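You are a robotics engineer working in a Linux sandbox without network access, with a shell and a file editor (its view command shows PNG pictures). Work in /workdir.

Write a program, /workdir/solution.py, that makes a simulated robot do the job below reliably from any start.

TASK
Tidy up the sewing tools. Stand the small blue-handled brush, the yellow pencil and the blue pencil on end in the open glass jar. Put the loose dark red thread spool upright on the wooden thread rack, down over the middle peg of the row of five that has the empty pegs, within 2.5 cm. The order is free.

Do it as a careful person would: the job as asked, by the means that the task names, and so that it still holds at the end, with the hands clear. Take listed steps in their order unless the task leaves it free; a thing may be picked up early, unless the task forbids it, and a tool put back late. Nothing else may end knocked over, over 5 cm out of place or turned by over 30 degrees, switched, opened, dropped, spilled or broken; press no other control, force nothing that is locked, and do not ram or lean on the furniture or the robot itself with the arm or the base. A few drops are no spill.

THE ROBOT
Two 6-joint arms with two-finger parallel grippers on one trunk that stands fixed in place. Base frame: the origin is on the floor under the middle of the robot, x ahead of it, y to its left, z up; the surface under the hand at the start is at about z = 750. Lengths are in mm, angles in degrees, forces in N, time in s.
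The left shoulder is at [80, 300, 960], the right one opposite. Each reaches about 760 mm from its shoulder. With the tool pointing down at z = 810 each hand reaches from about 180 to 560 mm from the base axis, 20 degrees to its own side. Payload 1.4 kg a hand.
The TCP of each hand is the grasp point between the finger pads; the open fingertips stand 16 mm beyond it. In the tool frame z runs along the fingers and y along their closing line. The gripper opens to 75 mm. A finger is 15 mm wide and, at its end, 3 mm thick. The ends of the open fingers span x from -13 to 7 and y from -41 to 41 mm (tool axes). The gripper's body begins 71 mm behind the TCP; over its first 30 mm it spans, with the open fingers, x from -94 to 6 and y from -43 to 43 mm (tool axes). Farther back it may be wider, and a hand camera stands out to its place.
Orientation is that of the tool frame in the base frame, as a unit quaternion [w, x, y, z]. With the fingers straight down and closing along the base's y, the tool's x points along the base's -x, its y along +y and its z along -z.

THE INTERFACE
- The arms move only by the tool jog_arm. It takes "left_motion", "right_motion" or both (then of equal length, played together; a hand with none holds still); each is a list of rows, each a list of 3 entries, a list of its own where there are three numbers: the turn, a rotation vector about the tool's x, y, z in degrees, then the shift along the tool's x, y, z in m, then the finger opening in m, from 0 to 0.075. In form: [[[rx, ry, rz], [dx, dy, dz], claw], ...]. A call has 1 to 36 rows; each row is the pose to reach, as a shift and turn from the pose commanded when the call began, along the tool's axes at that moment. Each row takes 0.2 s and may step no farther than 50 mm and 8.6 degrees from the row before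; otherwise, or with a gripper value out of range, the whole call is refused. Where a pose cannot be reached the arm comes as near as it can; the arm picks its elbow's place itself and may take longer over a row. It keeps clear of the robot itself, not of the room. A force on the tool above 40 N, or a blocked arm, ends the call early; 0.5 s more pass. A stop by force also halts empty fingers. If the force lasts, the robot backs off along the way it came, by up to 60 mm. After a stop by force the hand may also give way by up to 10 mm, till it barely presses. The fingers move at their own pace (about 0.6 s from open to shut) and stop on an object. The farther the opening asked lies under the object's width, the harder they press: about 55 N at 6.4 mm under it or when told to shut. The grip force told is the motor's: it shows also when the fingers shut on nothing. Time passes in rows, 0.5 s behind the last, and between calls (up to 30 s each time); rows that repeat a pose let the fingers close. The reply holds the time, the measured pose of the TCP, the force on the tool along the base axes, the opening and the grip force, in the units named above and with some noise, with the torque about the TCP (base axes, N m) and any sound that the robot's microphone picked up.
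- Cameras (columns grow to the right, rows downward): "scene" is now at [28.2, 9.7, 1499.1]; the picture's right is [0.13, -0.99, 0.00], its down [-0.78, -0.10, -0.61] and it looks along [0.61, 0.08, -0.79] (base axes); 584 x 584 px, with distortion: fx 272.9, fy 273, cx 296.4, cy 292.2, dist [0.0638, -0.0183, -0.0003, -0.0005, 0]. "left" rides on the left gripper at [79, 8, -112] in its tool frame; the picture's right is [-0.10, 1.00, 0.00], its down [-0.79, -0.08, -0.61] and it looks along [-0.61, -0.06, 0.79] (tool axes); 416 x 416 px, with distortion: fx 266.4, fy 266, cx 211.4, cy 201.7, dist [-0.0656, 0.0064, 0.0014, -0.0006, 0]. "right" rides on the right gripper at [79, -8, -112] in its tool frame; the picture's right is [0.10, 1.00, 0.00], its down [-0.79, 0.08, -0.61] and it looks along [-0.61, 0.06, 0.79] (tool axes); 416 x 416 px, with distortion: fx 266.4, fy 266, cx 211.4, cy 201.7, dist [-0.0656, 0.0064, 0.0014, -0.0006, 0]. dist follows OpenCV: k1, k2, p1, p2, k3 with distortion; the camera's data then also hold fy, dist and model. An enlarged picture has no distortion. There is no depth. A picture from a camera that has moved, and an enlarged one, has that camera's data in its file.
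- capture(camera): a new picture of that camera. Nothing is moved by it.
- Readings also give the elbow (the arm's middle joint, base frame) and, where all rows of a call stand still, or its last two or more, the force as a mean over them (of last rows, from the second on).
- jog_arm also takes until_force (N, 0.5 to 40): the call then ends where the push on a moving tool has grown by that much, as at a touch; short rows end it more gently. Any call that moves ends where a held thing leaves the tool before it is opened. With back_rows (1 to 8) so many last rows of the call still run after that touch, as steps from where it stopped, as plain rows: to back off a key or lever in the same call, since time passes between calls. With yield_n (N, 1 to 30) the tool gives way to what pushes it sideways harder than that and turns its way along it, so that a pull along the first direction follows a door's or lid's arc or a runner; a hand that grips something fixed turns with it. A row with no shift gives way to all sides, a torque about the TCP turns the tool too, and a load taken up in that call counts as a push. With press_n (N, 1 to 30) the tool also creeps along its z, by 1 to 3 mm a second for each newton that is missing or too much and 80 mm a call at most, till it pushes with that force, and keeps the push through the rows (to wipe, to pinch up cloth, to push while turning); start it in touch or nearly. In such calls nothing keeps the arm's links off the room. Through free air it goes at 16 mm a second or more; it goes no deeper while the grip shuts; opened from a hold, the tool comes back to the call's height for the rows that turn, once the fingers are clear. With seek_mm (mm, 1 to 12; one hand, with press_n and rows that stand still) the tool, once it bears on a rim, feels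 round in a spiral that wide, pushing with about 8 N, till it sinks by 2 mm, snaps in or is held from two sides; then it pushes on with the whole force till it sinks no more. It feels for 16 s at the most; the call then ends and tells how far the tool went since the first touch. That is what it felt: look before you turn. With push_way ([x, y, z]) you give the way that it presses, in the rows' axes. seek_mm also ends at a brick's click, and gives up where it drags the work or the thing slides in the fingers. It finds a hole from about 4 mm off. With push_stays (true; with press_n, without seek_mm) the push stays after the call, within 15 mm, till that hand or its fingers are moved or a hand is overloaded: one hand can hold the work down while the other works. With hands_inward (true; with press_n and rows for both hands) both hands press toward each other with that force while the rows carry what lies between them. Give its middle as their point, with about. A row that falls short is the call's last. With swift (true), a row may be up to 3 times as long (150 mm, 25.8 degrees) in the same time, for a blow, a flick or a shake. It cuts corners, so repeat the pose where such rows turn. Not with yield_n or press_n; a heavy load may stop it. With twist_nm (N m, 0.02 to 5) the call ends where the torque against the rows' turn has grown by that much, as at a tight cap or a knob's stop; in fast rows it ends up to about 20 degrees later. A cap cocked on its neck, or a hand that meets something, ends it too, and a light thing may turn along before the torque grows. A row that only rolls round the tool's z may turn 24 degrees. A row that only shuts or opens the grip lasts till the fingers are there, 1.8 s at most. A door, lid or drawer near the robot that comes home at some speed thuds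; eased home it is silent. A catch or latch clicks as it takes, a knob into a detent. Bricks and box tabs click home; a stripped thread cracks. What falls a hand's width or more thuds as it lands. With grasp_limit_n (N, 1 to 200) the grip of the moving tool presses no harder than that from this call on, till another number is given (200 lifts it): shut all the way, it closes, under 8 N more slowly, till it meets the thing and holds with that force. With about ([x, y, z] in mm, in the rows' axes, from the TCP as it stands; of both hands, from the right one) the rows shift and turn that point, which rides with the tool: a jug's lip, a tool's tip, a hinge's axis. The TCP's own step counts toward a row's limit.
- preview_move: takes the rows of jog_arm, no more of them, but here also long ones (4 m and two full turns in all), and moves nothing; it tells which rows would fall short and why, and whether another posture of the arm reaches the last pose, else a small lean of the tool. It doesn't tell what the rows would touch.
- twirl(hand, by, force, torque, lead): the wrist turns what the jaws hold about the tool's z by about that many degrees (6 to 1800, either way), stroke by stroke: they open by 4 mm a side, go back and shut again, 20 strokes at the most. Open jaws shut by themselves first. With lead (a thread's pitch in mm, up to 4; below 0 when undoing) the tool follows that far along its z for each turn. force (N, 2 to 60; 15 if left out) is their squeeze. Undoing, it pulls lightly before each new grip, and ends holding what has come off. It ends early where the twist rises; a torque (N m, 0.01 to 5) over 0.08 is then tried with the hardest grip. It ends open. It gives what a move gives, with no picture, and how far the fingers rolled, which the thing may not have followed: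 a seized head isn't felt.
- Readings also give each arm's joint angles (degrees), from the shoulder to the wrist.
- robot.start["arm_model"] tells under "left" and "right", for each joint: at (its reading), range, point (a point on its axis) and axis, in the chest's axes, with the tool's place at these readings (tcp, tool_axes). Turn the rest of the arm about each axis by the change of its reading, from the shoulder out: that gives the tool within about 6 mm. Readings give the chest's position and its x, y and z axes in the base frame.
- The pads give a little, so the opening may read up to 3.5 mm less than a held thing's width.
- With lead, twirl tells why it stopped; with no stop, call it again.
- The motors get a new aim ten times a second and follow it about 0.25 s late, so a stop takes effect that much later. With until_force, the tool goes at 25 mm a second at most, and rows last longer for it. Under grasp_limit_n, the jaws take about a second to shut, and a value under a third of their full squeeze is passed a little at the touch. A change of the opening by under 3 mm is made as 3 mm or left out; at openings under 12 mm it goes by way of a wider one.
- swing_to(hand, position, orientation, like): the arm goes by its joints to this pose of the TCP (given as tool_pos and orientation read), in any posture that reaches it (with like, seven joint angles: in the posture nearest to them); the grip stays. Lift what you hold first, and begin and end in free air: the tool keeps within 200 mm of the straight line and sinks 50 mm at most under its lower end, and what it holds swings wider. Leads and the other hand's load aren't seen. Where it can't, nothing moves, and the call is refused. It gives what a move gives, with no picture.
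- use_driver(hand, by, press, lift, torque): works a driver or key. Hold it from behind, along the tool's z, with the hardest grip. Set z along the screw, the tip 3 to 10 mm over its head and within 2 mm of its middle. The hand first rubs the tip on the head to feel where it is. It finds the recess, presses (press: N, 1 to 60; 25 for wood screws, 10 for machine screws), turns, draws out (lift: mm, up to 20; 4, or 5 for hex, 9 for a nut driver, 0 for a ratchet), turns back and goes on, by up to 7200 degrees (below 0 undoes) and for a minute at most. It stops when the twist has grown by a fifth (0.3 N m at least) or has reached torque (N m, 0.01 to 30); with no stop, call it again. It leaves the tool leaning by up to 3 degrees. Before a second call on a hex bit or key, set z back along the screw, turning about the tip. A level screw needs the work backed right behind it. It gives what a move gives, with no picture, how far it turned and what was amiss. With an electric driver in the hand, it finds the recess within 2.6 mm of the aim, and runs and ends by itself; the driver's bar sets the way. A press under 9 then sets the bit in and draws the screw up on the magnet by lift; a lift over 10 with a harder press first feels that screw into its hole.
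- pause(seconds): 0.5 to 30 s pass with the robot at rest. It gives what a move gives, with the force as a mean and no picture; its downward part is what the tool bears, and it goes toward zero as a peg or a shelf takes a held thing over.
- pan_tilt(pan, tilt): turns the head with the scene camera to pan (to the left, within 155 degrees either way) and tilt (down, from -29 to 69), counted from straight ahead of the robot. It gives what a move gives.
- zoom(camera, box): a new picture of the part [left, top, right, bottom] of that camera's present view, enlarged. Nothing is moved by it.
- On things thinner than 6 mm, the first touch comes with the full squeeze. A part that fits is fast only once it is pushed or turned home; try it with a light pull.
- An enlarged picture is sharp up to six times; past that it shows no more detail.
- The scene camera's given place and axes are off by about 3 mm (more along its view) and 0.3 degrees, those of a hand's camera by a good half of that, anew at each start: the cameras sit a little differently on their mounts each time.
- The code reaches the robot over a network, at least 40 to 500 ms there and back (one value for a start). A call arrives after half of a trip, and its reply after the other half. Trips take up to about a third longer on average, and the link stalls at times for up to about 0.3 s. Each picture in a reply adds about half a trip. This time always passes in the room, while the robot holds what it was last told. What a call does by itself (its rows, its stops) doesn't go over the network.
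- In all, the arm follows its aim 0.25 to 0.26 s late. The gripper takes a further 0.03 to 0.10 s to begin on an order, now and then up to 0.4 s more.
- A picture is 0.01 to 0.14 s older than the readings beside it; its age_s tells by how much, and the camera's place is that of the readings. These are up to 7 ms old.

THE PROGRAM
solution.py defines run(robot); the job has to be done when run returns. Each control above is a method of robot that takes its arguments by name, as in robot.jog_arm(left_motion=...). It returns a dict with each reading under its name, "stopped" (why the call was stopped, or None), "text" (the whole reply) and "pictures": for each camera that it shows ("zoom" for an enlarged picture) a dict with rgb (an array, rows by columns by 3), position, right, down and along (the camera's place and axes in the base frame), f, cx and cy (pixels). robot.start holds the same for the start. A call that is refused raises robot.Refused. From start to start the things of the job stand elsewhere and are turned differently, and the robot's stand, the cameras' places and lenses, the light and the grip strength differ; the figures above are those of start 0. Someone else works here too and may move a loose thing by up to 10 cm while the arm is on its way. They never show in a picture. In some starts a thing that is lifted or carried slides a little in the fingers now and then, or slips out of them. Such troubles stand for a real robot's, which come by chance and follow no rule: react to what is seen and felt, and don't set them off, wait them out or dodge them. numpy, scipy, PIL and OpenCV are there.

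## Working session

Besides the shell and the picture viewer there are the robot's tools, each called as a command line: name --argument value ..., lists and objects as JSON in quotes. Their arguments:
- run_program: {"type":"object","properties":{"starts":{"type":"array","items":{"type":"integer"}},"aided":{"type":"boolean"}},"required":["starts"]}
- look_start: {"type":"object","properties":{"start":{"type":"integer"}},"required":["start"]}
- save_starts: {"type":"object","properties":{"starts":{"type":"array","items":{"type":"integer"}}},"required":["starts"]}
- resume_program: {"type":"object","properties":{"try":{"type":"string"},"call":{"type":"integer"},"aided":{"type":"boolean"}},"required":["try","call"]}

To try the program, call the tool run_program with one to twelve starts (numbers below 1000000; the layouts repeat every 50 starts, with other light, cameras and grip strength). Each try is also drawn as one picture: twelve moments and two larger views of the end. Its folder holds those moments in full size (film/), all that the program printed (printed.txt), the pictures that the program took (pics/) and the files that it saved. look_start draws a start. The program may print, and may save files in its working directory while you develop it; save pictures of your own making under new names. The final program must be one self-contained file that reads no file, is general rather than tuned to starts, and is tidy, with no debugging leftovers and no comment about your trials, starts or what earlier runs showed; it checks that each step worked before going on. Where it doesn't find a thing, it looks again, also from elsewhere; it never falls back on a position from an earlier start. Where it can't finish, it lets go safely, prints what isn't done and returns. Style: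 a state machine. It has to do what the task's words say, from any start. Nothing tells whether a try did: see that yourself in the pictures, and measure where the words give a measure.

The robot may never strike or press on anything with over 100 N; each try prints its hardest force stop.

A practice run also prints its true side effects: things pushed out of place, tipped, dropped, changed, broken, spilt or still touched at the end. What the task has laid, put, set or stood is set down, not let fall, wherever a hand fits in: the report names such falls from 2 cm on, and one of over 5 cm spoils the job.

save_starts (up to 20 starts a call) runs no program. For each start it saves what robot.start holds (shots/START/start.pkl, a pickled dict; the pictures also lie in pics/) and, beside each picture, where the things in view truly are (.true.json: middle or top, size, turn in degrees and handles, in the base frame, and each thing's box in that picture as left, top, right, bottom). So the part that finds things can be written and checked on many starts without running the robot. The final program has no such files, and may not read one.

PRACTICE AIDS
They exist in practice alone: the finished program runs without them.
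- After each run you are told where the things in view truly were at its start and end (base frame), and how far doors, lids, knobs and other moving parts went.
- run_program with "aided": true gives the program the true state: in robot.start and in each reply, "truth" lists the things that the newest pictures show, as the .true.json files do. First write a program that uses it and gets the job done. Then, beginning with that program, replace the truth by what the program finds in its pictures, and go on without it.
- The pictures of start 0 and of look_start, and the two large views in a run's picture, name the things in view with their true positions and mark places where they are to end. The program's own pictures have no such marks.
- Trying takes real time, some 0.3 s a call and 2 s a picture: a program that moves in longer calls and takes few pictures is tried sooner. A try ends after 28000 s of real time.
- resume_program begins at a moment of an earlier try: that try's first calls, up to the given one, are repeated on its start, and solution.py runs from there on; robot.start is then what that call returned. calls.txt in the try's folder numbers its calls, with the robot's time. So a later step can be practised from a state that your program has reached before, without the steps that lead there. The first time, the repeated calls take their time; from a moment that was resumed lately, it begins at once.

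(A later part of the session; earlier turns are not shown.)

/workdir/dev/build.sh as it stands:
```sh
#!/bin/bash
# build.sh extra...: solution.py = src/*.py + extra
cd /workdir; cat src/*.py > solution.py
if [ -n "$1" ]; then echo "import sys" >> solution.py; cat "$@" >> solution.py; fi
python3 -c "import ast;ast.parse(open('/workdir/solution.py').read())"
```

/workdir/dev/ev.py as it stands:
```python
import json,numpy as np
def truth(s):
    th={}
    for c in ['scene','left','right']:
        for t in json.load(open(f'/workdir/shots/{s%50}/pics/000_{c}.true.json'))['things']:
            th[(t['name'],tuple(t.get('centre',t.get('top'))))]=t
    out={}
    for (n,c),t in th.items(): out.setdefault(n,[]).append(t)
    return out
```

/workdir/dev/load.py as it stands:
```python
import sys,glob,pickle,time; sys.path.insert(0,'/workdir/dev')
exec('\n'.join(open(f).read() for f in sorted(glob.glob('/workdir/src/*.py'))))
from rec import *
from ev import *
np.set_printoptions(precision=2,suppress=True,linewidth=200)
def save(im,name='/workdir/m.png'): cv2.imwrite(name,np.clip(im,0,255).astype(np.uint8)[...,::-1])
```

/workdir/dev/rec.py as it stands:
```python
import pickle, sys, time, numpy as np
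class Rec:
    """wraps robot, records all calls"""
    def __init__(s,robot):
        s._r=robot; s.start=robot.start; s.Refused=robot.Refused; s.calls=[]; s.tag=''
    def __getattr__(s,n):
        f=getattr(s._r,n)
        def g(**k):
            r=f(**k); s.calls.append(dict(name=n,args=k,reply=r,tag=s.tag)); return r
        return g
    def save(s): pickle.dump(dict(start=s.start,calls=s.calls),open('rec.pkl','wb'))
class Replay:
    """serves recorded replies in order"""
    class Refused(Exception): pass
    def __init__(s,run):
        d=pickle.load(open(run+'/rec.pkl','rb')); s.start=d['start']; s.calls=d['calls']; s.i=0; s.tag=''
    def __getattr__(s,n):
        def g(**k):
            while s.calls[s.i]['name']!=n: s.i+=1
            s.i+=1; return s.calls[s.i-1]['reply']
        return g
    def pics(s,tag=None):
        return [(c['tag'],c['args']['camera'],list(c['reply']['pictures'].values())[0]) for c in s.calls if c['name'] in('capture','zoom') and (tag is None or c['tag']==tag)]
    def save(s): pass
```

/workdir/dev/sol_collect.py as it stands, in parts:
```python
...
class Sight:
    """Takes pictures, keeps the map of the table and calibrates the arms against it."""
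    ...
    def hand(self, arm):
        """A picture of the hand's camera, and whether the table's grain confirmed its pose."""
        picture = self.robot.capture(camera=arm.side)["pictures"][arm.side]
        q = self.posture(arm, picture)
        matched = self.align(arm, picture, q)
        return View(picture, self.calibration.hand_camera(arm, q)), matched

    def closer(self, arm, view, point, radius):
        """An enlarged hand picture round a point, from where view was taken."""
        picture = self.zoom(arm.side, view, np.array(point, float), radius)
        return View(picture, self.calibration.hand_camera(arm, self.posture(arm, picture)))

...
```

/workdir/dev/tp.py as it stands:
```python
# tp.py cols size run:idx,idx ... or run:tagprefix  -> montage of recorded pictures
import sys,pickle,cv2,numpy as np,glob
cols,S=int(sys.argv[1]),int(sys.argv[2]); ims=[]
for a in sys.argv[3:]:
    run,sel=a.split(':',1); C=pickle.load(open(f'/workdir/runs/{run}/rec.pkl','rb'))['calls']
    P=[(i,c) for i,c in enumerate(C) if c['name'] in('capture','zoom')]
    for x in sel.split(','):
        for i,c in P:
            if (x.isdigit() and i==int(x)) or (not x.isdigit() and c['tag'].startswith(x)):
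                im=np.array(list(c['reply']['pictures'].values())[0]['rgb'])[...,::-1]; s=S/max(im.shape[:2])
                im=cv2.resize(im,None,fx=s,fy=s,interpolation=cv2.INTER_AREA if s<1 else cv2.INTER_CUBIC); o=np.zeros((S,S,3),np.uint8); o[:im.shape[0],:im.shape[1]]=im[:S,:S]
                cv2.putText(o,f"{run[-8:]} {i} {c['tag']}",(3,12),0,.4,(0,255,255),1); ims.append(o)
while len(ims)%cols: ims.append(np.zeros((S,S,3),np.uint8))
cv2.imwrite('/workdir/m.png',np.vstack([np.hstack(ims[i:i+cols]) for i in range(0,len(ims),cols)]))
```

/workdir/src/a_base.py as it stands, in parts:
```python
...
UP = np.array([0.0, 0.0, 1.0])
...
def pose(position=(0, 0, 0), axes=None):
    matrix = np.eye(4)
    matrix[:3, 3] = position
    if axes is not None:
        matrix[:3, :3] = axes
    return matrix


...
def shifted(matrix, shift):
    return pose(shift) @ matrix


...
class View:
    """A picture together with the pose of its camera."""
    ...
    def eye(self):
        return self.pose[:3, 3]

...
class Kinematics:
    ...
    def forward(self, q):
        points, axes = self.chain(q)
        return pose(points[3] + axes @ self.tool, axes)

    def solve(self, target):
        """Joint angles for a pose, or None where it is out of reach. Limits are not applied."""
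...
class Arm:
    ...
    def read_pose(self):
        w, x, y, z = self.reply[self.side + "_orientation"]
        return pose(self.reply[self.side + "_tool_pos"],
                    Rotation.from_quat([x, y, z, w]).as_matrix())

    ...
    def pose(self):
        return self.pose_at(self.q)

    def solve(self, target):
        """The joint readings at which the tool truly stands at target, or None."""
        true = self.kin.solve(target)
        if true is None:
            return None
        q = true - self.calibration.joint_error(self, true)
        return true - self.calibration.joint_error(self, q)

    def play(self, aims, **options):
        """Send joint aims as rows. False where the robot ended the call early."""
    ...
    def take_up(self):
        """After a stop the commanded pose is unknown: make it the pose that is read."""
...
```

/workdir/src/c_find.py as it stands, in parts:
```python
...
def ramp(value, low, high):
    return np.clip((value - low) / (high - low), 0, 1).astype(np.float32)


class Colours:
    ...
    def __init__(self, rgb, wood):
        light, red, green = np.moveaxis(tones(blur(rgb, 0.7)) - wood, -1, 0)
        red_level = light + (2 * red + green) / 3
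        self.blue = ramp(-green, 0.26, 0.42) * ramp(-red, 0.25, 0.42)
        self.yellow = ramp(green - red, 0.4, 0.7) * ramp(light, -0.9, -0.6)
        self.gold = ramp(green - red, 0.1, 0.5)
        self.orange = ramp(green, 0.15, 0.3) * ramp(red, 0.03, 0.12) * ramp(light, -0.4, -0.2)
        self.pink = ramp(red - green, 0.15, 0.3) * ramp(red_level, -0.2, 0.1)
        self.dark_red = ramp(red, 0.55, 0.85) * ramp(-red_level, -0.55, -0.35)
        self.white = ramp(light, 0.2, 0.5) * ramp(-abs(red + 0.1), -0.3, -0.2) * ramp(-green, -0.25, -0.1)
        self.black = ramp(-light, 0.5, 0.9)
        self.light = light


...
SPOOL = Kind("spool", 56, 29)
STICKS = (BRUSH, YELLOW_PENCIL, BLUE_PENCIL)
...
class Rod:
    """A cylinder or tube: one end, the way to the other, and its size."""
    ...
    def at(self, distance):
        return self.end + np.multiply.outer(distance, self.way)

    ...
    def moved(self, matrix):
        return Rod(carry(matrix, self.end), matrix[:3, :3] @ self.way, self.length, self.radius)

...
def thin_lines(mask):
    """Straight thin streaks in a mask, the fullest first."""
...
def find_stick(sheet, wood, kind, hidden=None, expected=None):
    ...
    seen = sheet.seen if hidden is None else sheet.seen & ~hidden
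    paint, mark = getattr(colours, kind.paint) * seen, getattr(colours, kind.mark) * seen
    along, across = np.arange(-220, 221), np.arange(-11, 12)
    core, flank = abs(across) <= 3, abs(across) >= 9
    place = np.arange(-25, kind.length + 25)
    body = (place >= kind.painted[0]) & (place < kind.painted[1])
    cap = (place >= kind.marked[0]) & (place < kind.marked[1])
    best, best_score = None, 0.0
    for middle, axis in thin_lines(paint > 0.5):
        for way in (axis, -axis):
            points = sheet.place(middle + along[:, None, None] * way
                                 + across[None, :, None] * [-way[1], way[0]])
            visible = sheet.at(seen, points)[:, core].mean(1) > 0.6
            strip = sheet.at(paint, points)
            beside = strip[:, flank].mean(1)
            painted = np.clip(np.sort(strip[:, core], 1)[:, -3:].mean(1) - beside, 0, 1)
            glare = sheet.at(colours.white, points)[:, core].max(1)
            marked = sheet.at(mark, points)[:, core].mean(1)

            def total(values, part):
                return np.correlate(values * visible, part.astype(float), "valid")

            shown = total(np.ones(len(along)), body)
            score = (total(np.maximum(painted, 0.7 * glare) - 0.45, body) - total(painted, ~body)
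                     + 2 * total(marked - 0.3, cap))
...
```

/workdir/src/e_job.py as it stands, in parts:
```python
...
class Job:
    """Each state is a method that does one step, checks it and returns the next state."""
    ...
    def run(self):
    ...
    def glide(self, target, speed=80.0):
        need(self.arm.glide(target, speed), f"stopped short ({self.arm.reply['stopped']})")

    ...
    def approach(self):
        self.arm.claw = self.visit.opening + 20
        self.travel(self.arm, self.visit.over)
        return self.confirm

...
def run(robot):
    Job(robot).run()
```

```bash
cd /workdir && python3 - <<'E'
s=open('src/c_find.py').read()
s=s.replace('''        self.blue = ramp(-green, 0.26, 0.42) * ramp(-red, 0.25, 0.42)
''','''        self.blue = ramp(-red - green, 0.52, 0.8) * ramp(0.35 * red - green, 0.03, 0.15) * ramp(-red, 0.15, 0.3)
        self.glare = ramp(light, 0.12, 0.35) * ramp(-red, 0.03, 0.12)
''')
s=s.replace("glare = sheet.at(colours.white, points)","glare = sheet.at(colours.glare, points)")
s=s.replace("    for middle, axis in thin_lines(paint > 0.5):","""    seeds = paint if expected is None else np.maximum(paint, colours.glare * seen)
    for middle, axis in thin_lines(seeds > 0.5):""")
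open('src/c_find.py','w').write(s)
s=open('src/e_job.py').read()
s=s.replace("self.arm.claw = self.visit.opening + 20","self.arm.claw = min(self.visit.opening + 20, 75)")
open('src/e_job.py','w').write(s)
E
python3 dev/t_find.py | grep -v ring
cat > dev/x_spool.py <<'E'
def tr(robot,J):
    r=robot.capture(camera='left'); T=r.get('truth',[]); T=T['things'] if isinstance(T,dict) else T
    peg=[t for t in T if t['name']=='free thread peg']; sp=[t for t in T if t['name']=='thread spool']
    p=np.array(peg[0]['top']) if peg else J.world.rack[:3,3]; J.peg=p if peg else getattr(J,'peg',p)
    t=min(sp,key=lambda t:np.linalg.norm((t['centre']-J.peg)[:2])); return t['centre']-J.peg,t['tilt']
def main(robot):
    J=Job(robot); J.ORDER=(SPOOL,)
    def thread():
        a=J.left; v=J.visit
        for h in(62,50,40):
            J.glide(shifted(v.down,UP*h),50); robot.tag='peg%d'%h
            view,ok=J.sight.hand(a); J.sight.closer(a,view,J.held.moved(a.pose).middle-UP*30,70)
            print(h,ok,'believed',J.held.moved(a.pose).middle-J.world.rack[:3,3],'true',tr(robot,J),a.opening)
        robot.tag='steps'; T=a.kin.forward(a.aim); p0=a.read_pose()[:3,3]
        for ax in range(2):
            o=[]
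            for d in list(np.arange(.5,5.1,.5))+list(np.arange(4.5,-5.1,-.5))+[0]:
                a.play([a.kin.solve(shifted(T,np.eye(3)[ax]*d))]); o.append(a.read_pose()[:3,3]-p0)
            print(np.array(o).T)
        print('believed',J.held.moved(a.pose).middle-J.world.rack[:3,3],'true',tr(robot,J))
        for dx,dy in[(0,0),(2,0),(0,3),(-4,0),(3,-4)]:
            robot.tag='try'; goal=shifted(v.down,[dx,dy,0])
            J.glide(shifted(goal,UP*41),50); b=J.held.moved(a.pose).middle-J.world.rack[:3,3]; t0=tr(robot,J)
            J.glide(shifted(goal,UP*26),30); z=a.pose[2,3]-goal[2,3]
            print((dx,dy),'believed',b,'true',t0,'-> z %.1f'%z,tr(robot,J),a.reply['left_force'])
            if z>29:
                way=(a.read_pose()[:3,:3].T@-UP).tolist(); t=a.reply['clock']
                a.play([a.aim]*2,press_n=4,seek_mm=8,push_way=way); print('   ',a.reply['text'][:400].split('clock')[0].replace('\n',' '),'dt',a.reply['clock']-t,'z %.1f'%(a.pose[2,3]-goal[2,3]),tr(robot,J),a.reply['stopped'])
                a.take_up()
            J.glide(level_pose(a.pose,goal[2,3]+45),30)
        return None
    J.thread=thread
    J.run()
def level_pose(T,z): return shifted(T,UP*(z-T[2,3]))
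E
dev/build.sh dev/wrap.py dev/x_spool.py
```

```text
1 ['[8. 1.] -0', '[6. 1.] 0', '[7. 2.] 0'] jar [8. 0.] rack (array([6.6, 1.3, 0. ]), -0.1) spool (array([506., 261., 750.]), array([0., 0., 1.])) 2.8s
4 ['[ 0. -2.] -1', '[-3. -3.] -1', '[-3. -3.] 0'] jar [-1. -4.] rack (array([ 0.4, -3.5,  0. ]), -0.5) spool (array([502., 256., 750.]), array([0., 0., 1.])) 2.7s
5 ['[-2. -4.] -2', '[-4. -4.] -1', '[-3. -4.] -0'] jar [-3. -8.] rack (array([ 0.5, -5.6,  0. ]), -0.9) spool (array([503., 203., 750.]), array([0., 0., 1.])) 2.7s
8 ['[-6.  3.] -0', '[-4.  1.] -0', '[-6.  2.] -1'] jar [-7.  2.] rack (array([-6.8, -0.7,  0. ]), -0.4) spool (array([495., 308., 750.]), array([0., 0., 1.])) 2.7s
16 ['[ -4. -11.] 1', '[ -6. -14.] -2', '[  1. -10.] -1'] jar [ -4. -15.] rack (array([  1.9, -11.8,   0. ]), -1.3) spool (array([505., 247., 750.]), array([0., 0., 1.])) 3.0s
29 ['[4. 1.] 0', '[3. 2.] 0', '[2. 0.] 1'] jar [3. 1.] rack (array([ 1.1, -2. ,  0. ]), 0.1) spool (array([451., 307., 750.]), array([0., 0., 1.])) 2.8s
```

run_program --starts '[1,5]' --aided true

```text
start 1: the program ran to its end; ended at 328 s after 213 calls; force stops 0; side effects: spool red is still touched; picture: runs/010_start1/film.png
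truly, at the start (base frame, mm): lint brush middle [364.0, -58.0, 753.0], turned -34.0 degrees; button jar middle [658.0, -227.0, 796.0], turned 140.0 degrees; pencil middle [531.0, -91.0, 754.0], turned 71.0 degrees; pencil middle [546.0, -291.0, 754.0], turned 90.0 degrees; thread spool middle [500.0, 260.0, 778.0], turned 90.0 degrees; free thread peg top [498.0, 120.0, 762.0], turned -90.0 degrees; thread spool middle [420.0, 500.0, 778.0], turned 90.0 degrees; thread spool middle [542.0, 200.0, 790.0], turned 129.0 degrees; thread spool middle [542.0, 160.0, 790.0], turned 46.0 degrees; thread spool middle [542.0, 120.0, 790.0], turned -161.0 degrees; thread spool middle [498.0, 40.0, 790.0], turned -61.0 degrees; thread stand middle [520.0, 120.0, 773.0], turned -90.0 degrees; thread spool middle [542.0, 80.0, 790.0], turned -27.0 degrees; thread spool middle [420.0, 600.0, 778.0], turned 90.0 degrees; thread spool middle [542.0, 40.0, 790.0], turned -136.0 degrees; bobbin middle [618.0, 135.0, 760.0], turned 90.0 degrees
truly, at the end (base frame, mm): lint brush middle [364.0, -58.0, 753.0], turned -34.0 degrees; button jar middle [658.0, -227.0, 796.0], turned 140.0 degrees; pencil middle [531.0, -91.0, 754.0], turned 71.0 degrees; pencil middle [546.0, -291.0, 754.0], turned 90.0 degrees; thread spool middle [502.0, 115.0, 832.0], turned 90.0 degrees; free thread peg top [498.0, 120.0, 762.0], turned -90.0 degrees; thread spool middle [542.0, 120.0, 790.0], turned -161.0 degrees; thread spool middle [543.0, 80.0, 790.0], turned -27.0 degrees; thread spool middle [542.0, 160.0, 790.0], turned 46.0 degrees; thread stand middle [520.0, 120.0, 773.0], turned -90.0 degrees; thread spool middle [499.0, 40.0, 790.0], turned -61.0 degrees; thread spool middle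 [543.0, 40.0, 790.0], turned -136.0 degrees; thread spool middle [542.0, 200.0, 790.0], turned 129.0 degrees; bobbin middle [618.0, 75.0, 760.0], turned 90.0 degrees; bobbin box lid middle [631.0, 105.0, 772.0], turned to -0.0 degrees (shut 0.0, open 120.0); bobbin box middle [630.0, 105.0, 760.0], turned 90.0 degrees
truly, parts that move: bobbin box lid turns from 0 (shut) to 120 (open) degrees: -0 at the start, -0 to -0 on the way, -0 at the end; remote button one slides from 0 (shut) to 2 (open) mm: -0 at the start, -0 to -0 on the way, -0 at the end; remote button two slides from 0 (shut) to 2 (open) mm: -0 at the start, -0 to -0 on the way, -0 at the end

start 5: the program ran to its end; ended at 216 s after 151 calls; force stops 0; side effects: spool red is still touched; picture: runs/010_start5/film.png
truly, at the start (base frame, mm): lint brush middle [471.0, -95.0, 753.0], turned 52.0 degrees; button jar middle [657.0, -250.0, 796.0], turned -39.0 degrees; pencil middle [395.0, -139.0, 754.0], turned 82.0 degrees; pencil middle [457.0, -308.0, 754.0], turned 78.0 degrees; thread spool middle [500.0, 210.0, 778.0], turned 90.0 degrees; free thread peg top [498.0, 70.0, 762.0], turned -90.0 degrees; thread spool middle [420.0, 450.0, 778.0], turned 90.0 degrees; thread spool middle [498.0, -10.0, 790.0], turned -61.0 degrees; thread spool middle [542.0, 150.0, 790.0], turned 129.0 degrees; thread spool middle [420.0, 550.0, 778.0], turned 90.0 degrees; thread spool middle [542.0, 110.0, 790.0], turned 46.0 degrees; thread spool middle [542.0, -10.0, 790.0], turned -136.0 degrees; thread spool middle [542.0, 70.0, 790.0], turned -161.0 degrees; thread spool middle [542.0, 30.0, 790.0], turned -27.0 degrees; thread stand middle [520.0, 70.0, 773.0],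 turned -90.0 degrees
truly, at the end (base frame, mm): lint brush middle [471.0, -95.0, 753.0], turned 52.0 degrees; button jar middle [657.0, -250.0, 796.0], turned -39.0 degrees; pencil middle [395.0, -139.0, 754.0], turned 82.0 degrees; pencil middle [457.0, -308.0, 754.0], turned 78.0 degrees; thread spool middle [500.0, 66.0, 831.0], turned 90.0 degrees; free thread peg top [497.0, 71.0, 762.0], turned -90.0 degrees; thread spool middle [541.0, 71.0, 790.0], turned -161.0 degrees; thread spool middle [541.0, 31.0, 790.0], turned -27.0 degrees; thread spool middle [541.0, 111.0, 790.0], turned 45.0 degrees; thread stand middle [519.0, 71.0, 773.0], turned -90.0 degrees; thread spool middle [497.0, -9.0, 790.0], turned -61.0 degrees; thread spool middle [541.0, -9.0, 790.0], turned -136.0 degrees; thread spool middle [541.0, 151.0, 790.0], turned 129.0 degrees; bobbin middle [618.0, 25.0, 760.0], turned 90.0 degrees; bobbin box lid middle [631.0, 55.0, 772.0], turned to -0.0 degrees (shut 0.0, open 120.0); bobbin box middle [630.0, 55.0, 760.0], turned 90.0 degrees
truly, parts that move: bobbin box lid turns from 0 (shut) to 120 (open) degrees: -0 at the start, -0 to -0 on the way, -0 at the end
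```

```bash
cd /workdir && for s in 1 5; do cut -c1-420 runs/010_start$s/out.txt; done
```

```text
[0] prepare 
[32] look 
[41] select 
[41] approach spool left [506.1 258.6 790. ] (0, 25) o59 
[42] confirm spool
confirm None Rod([506.1 258.6 750. ] [  0.   0. 100.])
confirm: the spool is no longer there
[43] recover spool
[45] look spool
[55] select spool
[55] approach spool left [506.1 259.6 790. ] (0, 25) o59 
[56] confirm spool
confirm None Rod([506.1 259.6 750. ] [  0.   0. 100.])
confirm: the spool is no longer there
[57] recover spool
[59] look spool
[69] select spool
[69] approach spool left [505.9 259.6 790. ] (0, 25) o59 
[70] confirm spool
confirm None Rod([505.9 259.6 750. ] [  0.   0. 100.])
confirm: the spool is no longer there
[71] recover spool
[73] look spool
[83] select spool
[83] approach spool left [505.9 259.7 790. ] (0, 25) o59 
[84] confirm spool
confirm None Rod([505.9 259.7 750. ] [  0.   0. 100.])
confirm: the spool is no longer there
[85] recover spool
[87] look spool
[97] select spool
[97] approach spool left [505.9 259.7 790. ] (0, 25) o59 
[98] confirm spool
confirm Rod([506.3 260.7 750. ] [  0.   0. 100.]) Rod([505.9 259.7 750. ] [  0.   0. 100.])
[99] grasp spool
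down [0.7 0.1 0.8] -1.0057322651872482
gripped 27.8
[103] bring spool
62 True believed [-1.9  1.7 86.3] true (array([-1.,  1., 85.]), 1) 27.8
50 True believed [ 0.5  0.5 79.8] true (array([ 2.,  0., 79.]), 0) 27.8
40 True believed [-1.2  0.7 66.4] true (array([ 1.,  0., 65.]), 1) 27.8
[[-0.2 -0.2 -0.2 -0.9 -0.1  0.6  0.7  1.1  1.1  1.3  1.3  1.3  1.3  1.   0.9  0.9  0.8  0.  -0.5 -1.5 -1.5 -1.6 -1.6 -1.5 -1.6 -1.7 -1.7 -1.8 -2.2 -2.3 -1.9]
 [-0.1  0.6  0.4  0.2  0.   0.3  0.3  0.4  0.4  0.4  0.4  0.3  0.3 -0.3 -0.4 -0.4 -0.4 -0.2 -0.1  0.2  0.1  0.   0.1 -0.1 -0.1 -0.2 -0.3 -0.3 -0.6 -0.6 -0.5]
 [-0.1 -1.1 -1.1 -3.6 -4.4 -3.4 -3.4 -3.9 -3.9 -3.8 -3.8 -3.8 -3.8 -3.5 -3.4 -3.5 -3.5 -4.9 -5.4 -7.2 -7.1 -7.6 -7.5 -8.7 -8.7 -8.7 -8.7 -8.7 -9.3 -9.4 -8.3]]
[[-1.7 -1.7 -1.5 -1.4 -1.2 -1.2 -1.1 -1.1 -1.1 -1.  -1.  -1.1 -1.2 -1.2 -1.2 -1.2 -1.3 -1.4 -1.4 -1.5 -1.7 -1.8 -1.8 -1.8 -1.7 -1.5 -1.5 -1.5 -1.4 -1.5 -1. ]
 [-0.1 -0.1  0.3  0.5  1.   1.   1.4  1.4  1.4  1.7  1.7  1.5  1.2  1.2  1.1  1.1  1.   0.4  0.4  0.1  0.1 -0.4 -0.4 -0.6 -0.7 -1.1 -1.3 -1.3 -1.8 -2.  -0.7]
 [-7.8 -7.8 -7.8 -7.8 -7.7 -7.7 -7.7 -7.7 -7.7 -7.8 -7.8 -7.8 -8.1 -8.  -8.1 -8.1 -8.  -8.  -7.9 -8.  -7.4 -7.4 -7.4 -7.  -6.9 -5.9 -5.5 -5.5 -5.3 -5.2 -5.1]]
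believed [-2.2  0.  61.3] true (array([-1., -1., 60.]), 1)
(0, 0) believed [-0.6  0.5 66.4] true (array([ 0., -2., 64.]), 1) -> z 35.7 (array([ 3., -3., 63.]), 1) [0.6, -0.3, 6.1]
     dt 17.099999999999994 z 35.7 (array([ 3., -3., 64.]), 7) None
(2, 0) believed [ 1.3 -0.1 67.1] true (array([ 2., -2., 65.]), 0) -> z 35.9 (array([ 4., -3., 63.]), 1) [-1.7, 0.1, 5.4]
     dt 17.0 z 35.8 (array([ 4., -3., 64.]), 8) None
(0, 3) believed [-0.6  2.8 66.5] true (array([ 0.,  0., 65.]), 0) -> z 23.7 (array([-1.,  0., 50.]), 0) [0.1, 0.2, 1.2]
(-4, 0) believed [-3.4  0.1 67.9] true (array([-2., -1., 66.]), 0) -> z 23.5 (array([-1.,  0., 50.]), 1) [1.4, -0.3, 0.9]
(3, -4) believed [ 1.9 -3.9 67.9] true (array([ 4., -4., 67.]), 1) -> z 35.7 (array([ 6., -6., 63.]), 0) [1.7, -1.6, 7.4]
     dt 17.0 z 36.0 (array([ 5., -5., 64.]), 7) None
[0] prepare 
[32] look 
[41] select 
[41] approach spool left [502.4 203.7 790. ] (0, 25) o59 
[42] confirm spool
confirm Rod([502.  205.9 750. ] [  0.   0. 100.]) Rod([502.4 203.7 750. ] [  0.   0. 100.])
[43] grasp spool
down [ 1.7 -0.1 -0.3] -0.43309396747622486
gripped 28.1
[47] bring spool
62 True believed [-2.9  0.9 88.9] true (array([-3., -1., 88.]), 1) 28.1
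50 True believed [-0.9  0.2 76.2] true (array([-2., -1., 76.]), 0) 28.1
40 True believed [-1.   0.5 67.4] true (array([-2., -1., 68.]), 0) 28.1
[[ -0.1  -0.2  -0.2  -0.1  -0.1  -0.3   0.5   0.6   1.6   1.6   1.7   1.9   1.9   1.9   1.9   1.6   1.2   1.2   1.1   0.8   0.7   0.3   0.3   0.2   0.1   0.1  -0.1  -0.1  -0.4  -0.4   0.2]
 [  0.1   0.2   0.2   0.5   0.6   0.5   1.1   1.1   0.8   0.8   0.8   1.    1.    1.1   1.    1.1   1.    1.1   1.    1.    0.9   0.4   0.4   0.2  -0.3  -0.3  -0.1  -0.1  -0.3  -0.2   0.2]
 [ -0.2  -1.9  -1.9  -2.3  -2.3  -4.6  -4.8  -4.8  -5.1  -5.1  -5.1  -5.1  -5.   -5.   -5.   -5.4  -5.9  -6.   -6.8  -7.9  -7.9  -9.   -9.   -9.5  -9.5  -9.5 -10.1 -10.2 -10.5 -10.6  -8.1]]
[[ 0.2  0.4  0.4  0.5  0.5  0.5  0.8  0.8  0.8  0.8  0.8  0.8  0.8  0.8  0.6  0.6  0.3  0.2  0.5  0.   0.  -0.2 -0.3  0.3 -0.1 -0.7 -0.8 -0.8 -0.8 -0.3  0.8]
 [ 0.2  0.7  0.9  1.1  1.1  1.4  1.7  2.1  2.2  2.3  2.3  2.3  2.2  2.2  1.9  1.9  1.5  1.2  1.4  0.7  0.7  0.3  0.1  0.7  0.1 -0.4 -0.6 -0.6 -0.8 -1.6  0.4]
 [-7.9 -7.9 -8.  -8.  -7.9 -8.  -7.9 -8.6 -8.6 -8.7 -8.7 -8.7 -8.8 -8.7 -8.7 -8.8 -8.9 -9.  -8.1 -7.7 -7.7 -7.7 -7.8 -6.6 -6.4 -5.9 -5.9 -5.9 -5.8 -5.1 -5.1]]
believed [-0.2  0.8 62.3] true (array([-1.,  0., 62.]), 0)
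(0, 0) believed [-3.   0.8 64.3] true (array([-3.,  1., 64.]), 1) -> z 25.5 (array([-1.,  0., 54.]), 0) [0.4, 0.0, 1.7]
(2, 0) believed [ 2.1  0.4 70.2] true (array([ 1., -1., 70.]), 0) -> z 24.3 (array([ 0., -1., 53.]), 0) [-0.3, -0.4, 2.3]
(0, 3) believed [-0.6  3.3 68.1] true (array([-1.,  2., 68.]), 0) -> z 25.4 (array([ 0.,  1., 54.]), 0) [-4.1, 1.4, 1.5]
(-4, 0) believed [-3.9  1.2 69.2] true (array([-3.,  1., 69.]), 0) -> z 25.8 (array([-1., -1., 54.]), 1) [-0.6, -0.7, 1.7]
(3, -4) believed [ 1.5 -2.5 65.4] true (array([ 2., -4., 66.]), 0) -> z 34.3 (array([ 5., -6., 63.]), 0) [3.0, -1.9, 6.7]
     dt 17.099999999999994 z 34.5 (array([ 4., -6., 64.]), 7) None
```

```bash
cd /workdir && python3 dev/tp.py 3 520 010_start1:42,peg62,peg40 010_start5:42,peg50,peg40 && python3 -c "
import cv2;m=cv2.imread('/workdir/m.png');cv2.imwrite('/workdir/m.png',m[:1560])"
```

```text
(no output)
```

View /workdir/m.png

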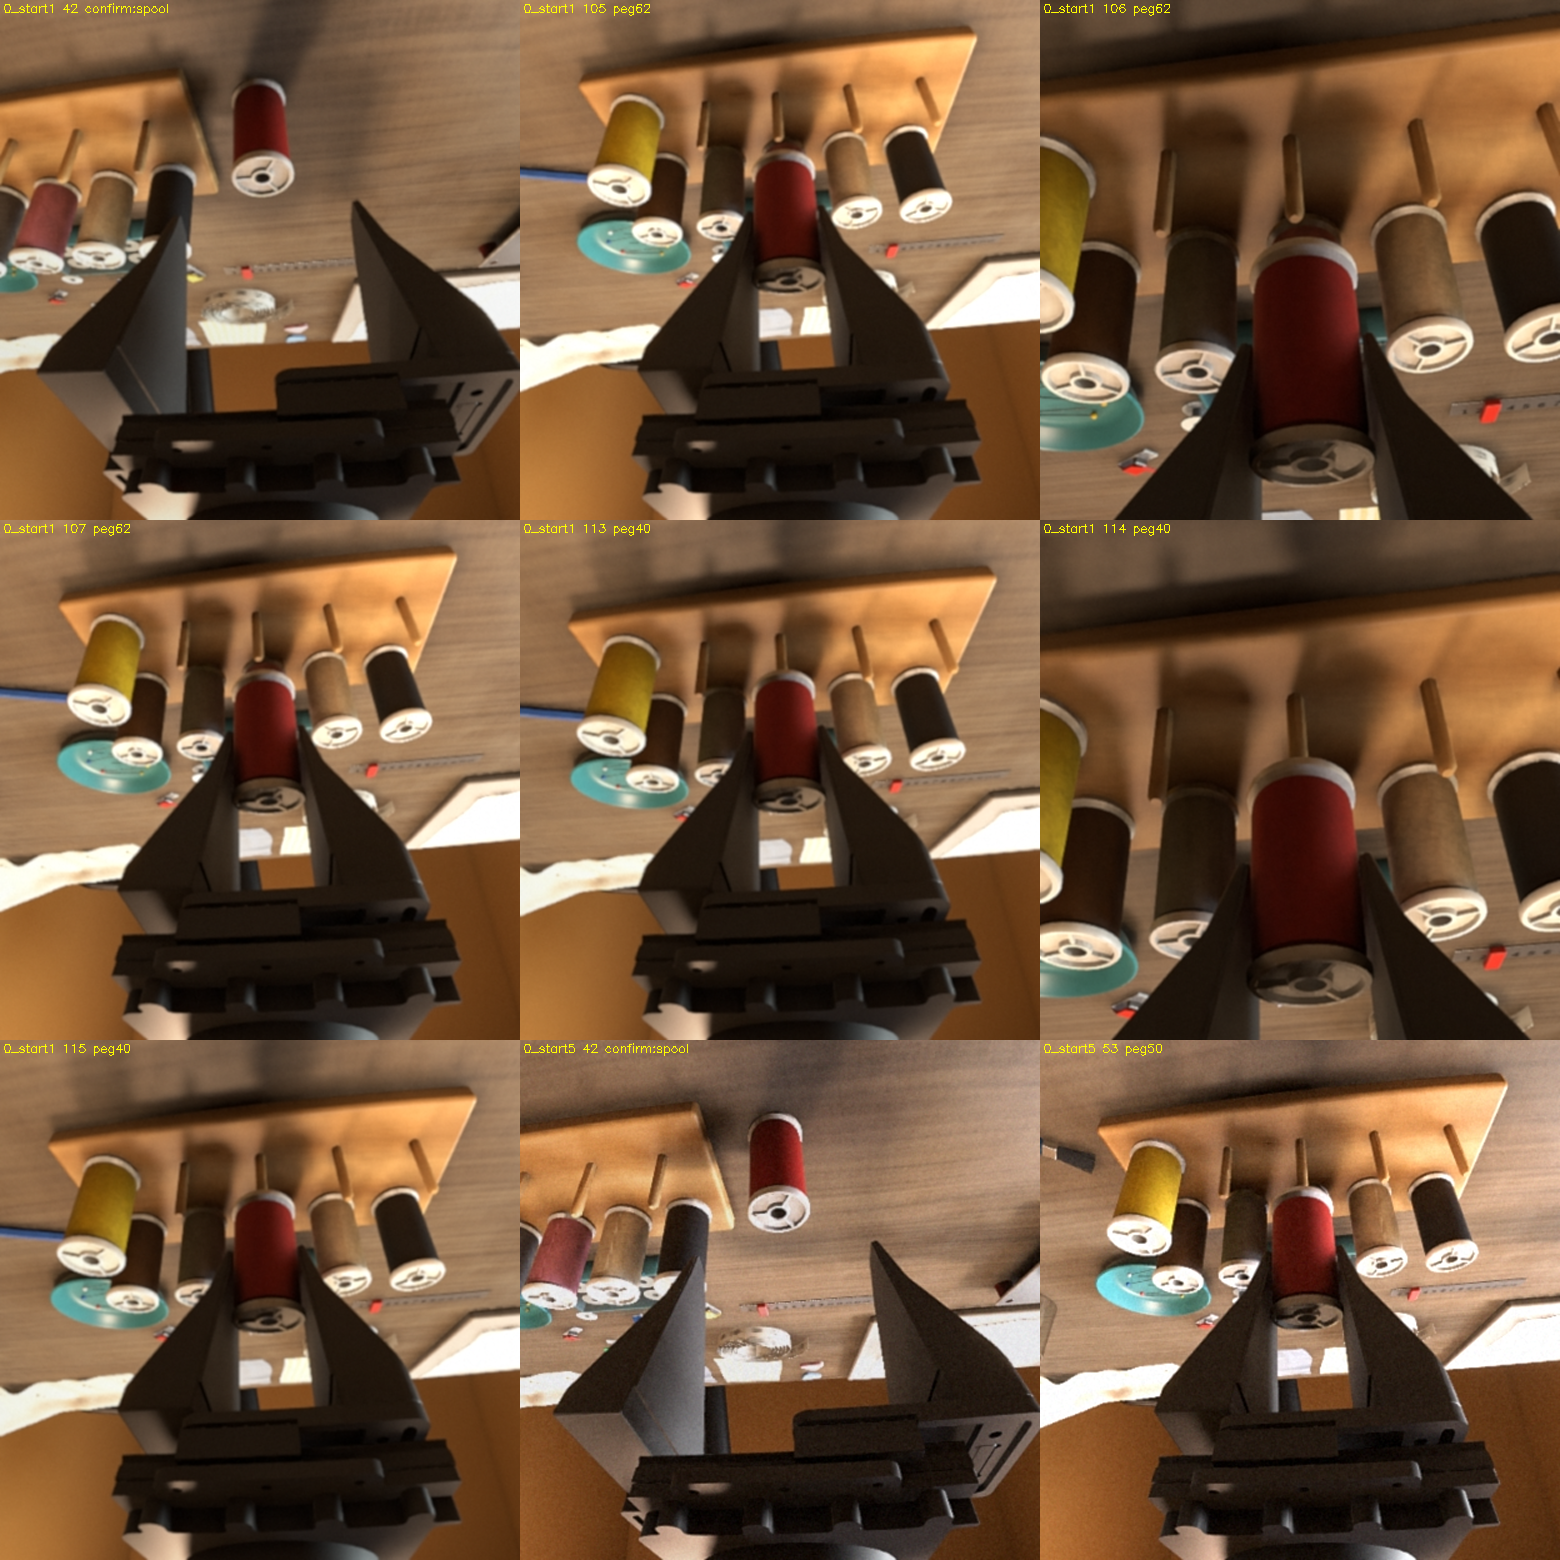

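```bash
cd /workdir && cat >> dev/wrap.py <<'E'
# remember the calibrated pose of every view and the job's beliefs for offline work
_hand=Sight.hand
def _h(self,arm):
    v,ok=_hand(self,arm); self.robot.calls[-1]['meta']=dict(pose=v.pose,ok=ok,tool=arm.pose,opening=arm.opening,wood=dict(self.wood),**_beliefs()); 
    if not ok: print('  (no grain match)')
    return v,ok
Sight.hand=_h
_scene=Sight.scene
def _s(self,*a,**k):
    v=_scene(self,*a,**k); j=_JOB[0]; self.robot.calls[-1]['meta']=dict(pose=v.pose,tool=j.arm and j.arm.pose,opening=j.arm and j.arm.opening,wood=dict(self.wood),**_beliefs()); return v
Sight.scene=_s
_JOB=[]; _init=Job.__init__
def _i(self,robot): _init(self,robot); _JOB[:]=[self]
Job.__init__=_i
def _beliefs():
    j=_JOB[0]; t=lambda r:r and (r.end.copy(),r.way.copy(),r.length,r.radius)
    return dict(rack=j.world.rack,jar=j.world.jar,held=t(j.held),things={k.name:t(r) for k,r in j.world.things.items()},spools=[t(r) for r in j.world.spools],kind=j.kind and j.kind.name)
E
cat >> dev/load.py <<'E'
class Shot:
    """a recorded picture with what the job believed then"""
    def __init__(s,c):
        s.__dict__.update(c['meta']); s.tag=c['tag']; s.camera=c['args']['camera']; s.view=View(list(c['reply']['pictures'].values())[0],s.pose); s.truth=c['reply'].get('truth')
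        R=lambda t:t and Rod(*t); s.held=R(s.held); s.things={k:R(t) for k,t in s.things.items()}; s.spools=[R(t) for t in s.spools]
        s.arm=type('A',(),dict(pose=s.tool,opening=s.opening,side=s.camera))
def shots(run,tag=''):
    C=pickle.load(open(f'/workdir/runs/{run}/rec.pkl','rb'))['calls']
    return {i:Shot(c) for i,c in enumerate(C) if 'meta' in c and c['tag'].startswith(tag)}
KINDS={k.name:k for k in (*STICKS,SPOOL)}
E
cat > dev/x_spool.py <<'E'
def main(robot):
    J=Job(robot); J.ORDER=(SPOOL,)
    def confirm():
        view,_=J.sight.hand(J.left); J.sight.closer(J.left,view,J.world.things[SPOOL].middle,45); return J.grasp
    def thread():
        a=J.left; v=J.visit; rng=np.random.default_rng(1)
        for h in(55,46,41,46,41,46,41,46,41):
            J.glide(shifted(v.down,UP*h+np.r_[rng.uniform(-3,3,2),0]),50); robot.tag='peg%d'%h
            view,ok=J.sight.hand(a)
        return None
    J.thread=thread; J.confirm=confirm
    J.run()
E
dev/build.sh dev/wrap.py dev/x_spool.py; rm -f runs/009*/rec.pkl.bak; df -h /workdir | tail -1
```

```text
/dev/vda        252G  2.6G   79G   4% /
```

run_program --starts '[1,3,9,16]' --aided true

```text
start 1: the program ran to its end; ended at 123 s after 67 calls; force stops 0; side effects: spool red is still touched; picture: runs/011_start1/film.png
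truly, at the start (base frame, mm): lint brush middle [364.0, -58.0, 753.0], turned -34.0 degrees; button jar middle [658.0, -227.0, 796.0], turned 140.0 degrees; pencil middle [531.0, -91.0, 754.0], turned 71.0 degrees; pencil middle [546.0, -291.0, 754.0], turned 90.0 degrees; thread spool middle [500.0, 260.0, 778.0], turned 90.0 degrees; free thread peg top [498.0, 120.0, 762.0], turned -90.0 degrees; thread spool middle [420.0, 500.0, 778.0], turned 90.0 degrees; thread spool middle [542.0, 200.0, 790.0], turned 129.0 degrees; thread spool middle [542.0, 160.0, 790.0], turned 46.0 degrees; thread spool middle [542.0, 120.0, 790.0], turned -161.0 degrees; thread spool middle [498.0, 40.0, 790.0], turned -61.0 degrees; thread stand middle [520.0, 120.0, 773.0], turned -90.0 degrees; thread spool middle [542.0, 80.0, 790.0], turned -27.0 degrees; thread spool middle [420.0, 600.0, 778.0], turned 90.0 degrees; thread spool middle [542.0, 40.0, 790.0], turned -136.0 degrees; bobbin middle [618.0, 135.0, 760.0], turned 90.0 degrees
truly, at the end (base frame, mm): lint brush middle [364.0, -58.0, 753.0], turned -34.0 degrees; button jar middle [658.0, -227.0, 796.0], turned 140.0 degrees; pencil middle [531.0, -91.0, 754.0], turned 71.0 degrees; pencil middle [546.0, -291.0, 754.0], turned 90.0 degrees; thread spool middle [497.0, 118.0, 830.0], turned 90.0 degrees; free thread peg top [498.0, 120.0, 762.0], turned -90.0 degrees; thread spool middle [542.0, 80.0, 790.0], turned -27.0 degrees; thread spool middle [542.0, 160.0, 790.0], turned 46.0 degrees; thread stand middle [520.0, 120.0, 773.0], turned -90.0 degrees; thread spool middle [498.0, 40.0, 790.0], turned -61.0 degrees; thread spool middle [542.0, 40.0, 790.0], turned -136.0 degrees; thread spool middle [542.0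, 200.0, 790.0], turned 129.0 degrees; bobbin box lid middle [631.0, 105.0, 772.0], turned to -0.0 degrees (shut 0.0, open 120.0); bobbin box middle [630.0, 105.0, 760.0], turned 90.0 degrees; bobbin middle [643.0, 75.0, 760.0], turned 90.0 degrees; loose pin middle [620.0, -33.0, 755.0], turned -82.0 degrees
truly, parts that move: bobbin box lid turns from 0 (shut) to 120 (open) degrees: -0 at the start, -0 to -0 on the way, -0 at the end; remote button one slides from 0 (shut) to 2 (open) mm: -0 at the start, -0 to -0 on the way, -0 at the end; remote button two slides from 0 (shut) to 2 (open) mm: -0 at the start, -0 to -0 on the way, -0 at the end

start 3: the program ran to its end; ended at 129 s after 67 calls; force stops 0; side effects: spool red is still touched; picture: runs/011_start3/film.png
truly, at the start (base frame, mm): lint brush middle [360.0, 33.0, 753.0], turned 139.0 degrees; button jar middle [549.0, -207.0, 796.0], turned 86.0 degrees; pencil middle [377.0, -34.0, 754.0], turned 179.0 degrees; pencil middle [443.0, -297.0, 754.0], turned 13.0 degrees; thread spool middle [450.0, 310.0, 778.0], turned 90.0 degrees; free thread peg top [448.0, 170.0, 762.0], turned -90.0 degrees; thread spool middle [492.0, 250.0, 790.0], turned 129.0 degrees; thread spool middle [492.0, 210.0, 790.0], turned 46.0 degrees; thread spool middle [492.0, 170.0, 790.0], turned -161.0 degrees; thread stand middle [470.0, 170.0, 773.0], turned -90.0 degrees; button middle [541.0, -219.0, 756.0], turned 80.0 degrees; button middle [543.0, -194.0, 756.0], turned 83.0 degrees; thread spool middle [492.0, 130.0, 790.0], turned -27.0 degrees; button middle [563.0, -208.0, 756.0], turned 29.0 degrees; thread spool middle [448.0, 90.0, 790.0], turned -61.0 degrees; bobbin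 middle [568.0, 185.0, 760.0], turned 90.0 degrees
truly, at the end (base frame, mm): lint brush middle [360.0, 33.0, 753.0], turned 139.0 degrees; button jar middle [549.0, -207.0, 796.0], turned 86.0 degrees; pencil middle [377.0, -34.0, 754.0], turned 179.0 degrees; pencil middle [443.0, -297.0, 754.0], turned 13.0 degrees; thread spool middle [442.0, 171.0, 827.0], turned 89.0 degrees; free thread peg top [448.0, 170.0, 762.0], turned -90.0 degrees; thread spool middle [492.0, 210.0, 790.0], turned 46.0 degrees; thread spool middle [492.0, 130.0, 790.0], turned -27.0 degrees; thread stand middle [470.0, 170.0, 773.0], turned -90.0 degrees; thread spool middle [448.0, 90.0, 790.0], turned -61.0 degrees; thread spool middle [492.0, 250.0, 790.0], turned 129.0 degrees; thread spool middle [492.0, 90.0, 790.0], turned -136.0 degrees; bobbin middle [568.0, 155.0, 760.0], turned 90.0 degrees; bobbin middle [568.0, 125.0, 760.0], turned 90.0 degrees; bobbin box lid middle [581.0, 155.0, 772.0], turned to -0.0 degrees (shut 0.0, open 120.0); bobbin box middle [580.0, 155.0, 760.0], turned 90.0 degrees
truly, parts that move: remote button two slides from 0 (shut) to 2 (open) mm: -0 at the start, -0 to -0 on the way, -0 at the end; remote next button slides from 0 (shut) to 2 (open) mm: -0 at the start, -0 to -0 on the way, -0 at the end; remote ok button slides from 0 (shut) to 2 (open) mm: -0 at the start, -0 to -0 on the way, -0 at the end; iron heat dial turns from 0 (shut) to 270 (open) degrees: 0 at the start, 0 to 0 on the way, 0 at the end; remote button one slides from 0 (shut) to 2 (open) mm: -0 at the start, -0 to -0 on the way, -0 at the end; remote back button slides from 0 (shut) to 2 (open) mm: -0 at the start, -0 to -0 on the way, -0 at the end; bobbin box lid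 turns from 0 (shut) to 120 (open) degrees: -0 at the start, -0 to -0 on the way, -0 at the end; remote power button slides from 0 (shut) to 2 (open) mm: -0 at the start, -0 to -0 on the way, -0 at the end

start 9: the program ran to its end; ended at 120 s after 67 calls; force stops 0; side effects: spool red is still touched; picture: runs/011_start9/film.png
truly, at the start (base frame, mm): lint brush middle [428.0, -51.0, 753.0], turned -88.0 degrees; button jar middle [619.0, -180.0, 796.0], turned 111.0 degrees; pencil middle [484.0, 66.0, 754.0], turned -76.0 degrees; pencil middle [507.0, -213.0, 754.0], turned 68.0 degrees; thread spool middle [550.0, 260.0, 778.0], turned 90.0 degrees; free thread peg top [548.0, 120.0, 762.0], turned -90.0 degrees; thread spool middle [470.0, 500.0, 778.0], turned 90.0 degrees; thread spool middle [592.0, 200.0, 790.0], turned 129.0 degrees; thread spool middle [592.0, 160.0, 790.0], turned 46.0 degrees; button middle [617.0, -194.0, 756.0], turned 105.0 degrees; button middle [608.0, -171.0, 756.0], turned 108.0 degrees; thread stand middle [570.0, 120.0, 773.0], turned -90.0 degrees; thread spool middle [592.0, 120.0, 790.0], turned -161.0 degrees; button middle [632.0, -175.0, 756.0], turned 54.0 degrees; thread spool middle [592.0, 80.0, 790.0], turned -27.0 degrees; thread spool middle [548.0, 40.0, 790.0], turned -61.0 degrees
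truly, at the end (base frame, mm): lint brush middle [428.0, -51.0, 753.0], turned -88.0 degrees; button jar middle [619.0, -180.0, 796.0], turned 111.0 degrees; pencil middle [484.0, 66.0, 754.0], turned -76.0 degrees; pencil middle [507.0, -213.0, 754.0], turned 68.0 degrees; thread spool middle [545.0, 124.0, 828.0], turned 89.0 degrees; free thread peg top [548.0, 120.0, 762.0], turned -90.0 degrees; thread spool middle [592.0, 160.0, 790.0], turned 46.0 degrees; thread spool middle [592.0, 80.0, 790.0], turned -27.0 degrees; thread stand middle [570.0, 120.0, 773.0], turned -90.0 degrees; thread spool middle [548.0, 40.0, 790.0], turned -61.0 degrees; thread spool middle [592.0, 200.0, 790.0], turned 129.0 degrees; thread spool middle [592.0, 40.0, 790.0], turned -136.0 degrees; bobbin box lid middle [681.0, 105.0, 772.0], turned to -0.0 degrees (shut 0.0, open 120.0); bobbin middle [668.0, 75.0, 760.0], turned 90.0 degrees; bobbin box middle [680.0, 105.0, 760.0], turned 90.0 degrees; bobbin middle [693.0, 75.0, 760.0], turned 90.0 degrees
truly, parts that move: bobbin box lid turns from 0 (shut) to 120 (open) degrees: -0 at the start, -0 to -0 on the way, -0 at the end; remote button two slides from 0 (shut) to 2 (open) mm: -0 at the start, -0 to -0 on the way, -0 at the end; remote button one slides from 0 (shut) to 2 (open) mm: -0 at the start, -0 to -0 on the way, -0 at the end

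start 16: the program ran to its end; ended at 134 s after 67 calls; force stops 0; side effects: spool red is still touched; picture: runs/011_start16/film.png
truly, at the start (base frame, mm): lint brush middle [493.0, -148.0, 753.0], turned -121.0 degrees; button jar middle [650.0, -210.0, 796.0], turned 17.0 degrees; pencil middle [459.0, -61.0, 754.0], turned 2.0 degrees; pencil middle [540.0, -346.0, 754.0], turned -49.0 degrees; thread spool middle [500.0, 260.0, 778.0], turned 90.0 degrees; free thread peg top [498.0, 120.0, 762.0], turned -90.0 degrees; monitor power button middle [365.0, -745.0, 888.0], slid to -0.0 (shut 0.0, open 2.0); thread spool middle [420.0, 500.0, 778.0], turned 90.0 degrees; thread spool middle [542.0, 200.0, 790.0], turned 129.0 degrees; thread spool middle [542.0, 160.0, 790.0], turned 46.0 degrees; thread spool middle [542.0, 120.0, 790.0], turned -161.0 degrees; thread stand middle [520.0, 120.0, 773.0], turned -90.0 degrees; thread spool middle [542.0, 80.0, 790.0], turned -27.0 degrees; thread spool middle [498.0, 40.0, 790.0], turned -61.0 degrees; thread spool middle [420.0, 600.0, 778.0], turned 90.0 degrees; monitor middle [535.0, -780.0, 962.0], turned 90.0 degrees
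truly, at the end (base frame, mm): lint brush middle [493.0, -148.0, 753.0], turned -121.0 degrees; button jar middle [650.0, -210.0, 796.0], turned 17.0 degrees; pencil middle [459.0, -61.0, 754.0], turned 2.0 degrees; pencil middle [540.0, -346.0, 754.0], turned -49.0 degrees; thread spool middle [493.0, 123.0, 830.0], turned 89.0 degrees; free thread peg top [498.0, 120.0, 762.0], turned -90.0 degrees; thread spool middle [542.0, 160.0, 790.0], turned 46.0 degrees; thread spool middle [542.0, 80.0, 790.0], turned -27.0 degrees; thread stand middle [520.0, 120.0, 773.0], turned -90.0 degrees; thread spool middle [498.0, 40.0, 790.0], turned -61.0 degrees; thread spool middle [542.0, 200.0, 790.0], turned 129.0 degrees; thread spool middle [542.0, 40.0, 790.0], turned -136.0 degrees; bobbin box lid middle [631.0, 105.0, 772.0], turned to -0.0 degrees (shut 0.0, open 120.0); bobbin box middle [630.0, 105.0, 760.0], turned 90.0 degrees; bobbin middle [643.0, 75.0, 760.0], turned 90.0 degrees; loose pin middle [620.0, -33.0, 755.0], turned -82.0 degrees
truly, parts that move: monitor power button slides from 0 (shut) to 2 (open) mm: -0 at the start, -0 to -0 on the way, -0 at the end; bobbin box lid turns from 0 (shut) to 120 (open) degrees: -0 at the start, -0 to -0 on the way, -0 at the end; remote button one slides from 0 (shut) to 2 (open) mm: -0 at the start, -0 to -0 on the way, -0 at the end; remote button two slides from 0 (shut) to 2 (open) mm: -0 at the start, -0 to -0 on the way, -0 at the end
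```

```bash
cd /workdir && for s in 1 3 9 16; do grep -v '^\[' runs/011_start$s/out.txt| cut -c1-200; done; python3 dev/tp.py 4 400 011_start1:confirm,peg55 011_start3:confirm,peg55 011_start9:confirm,peg55 011_start16:confirm,peg55
```

```text
down [ 1.6  1.3 -0.1] -0.5603492924340117
gripped 27.8
down [ 2.3 -1.6  1.3] -2.101786349490453
gripped 27.9
down [ 1.7 -0.1 -0.1] -0.664400428277645
gripped 27.8
  (no grain match)
down [2.1 0.9 1.3] -2.103246663809955
gripped 27.7
```

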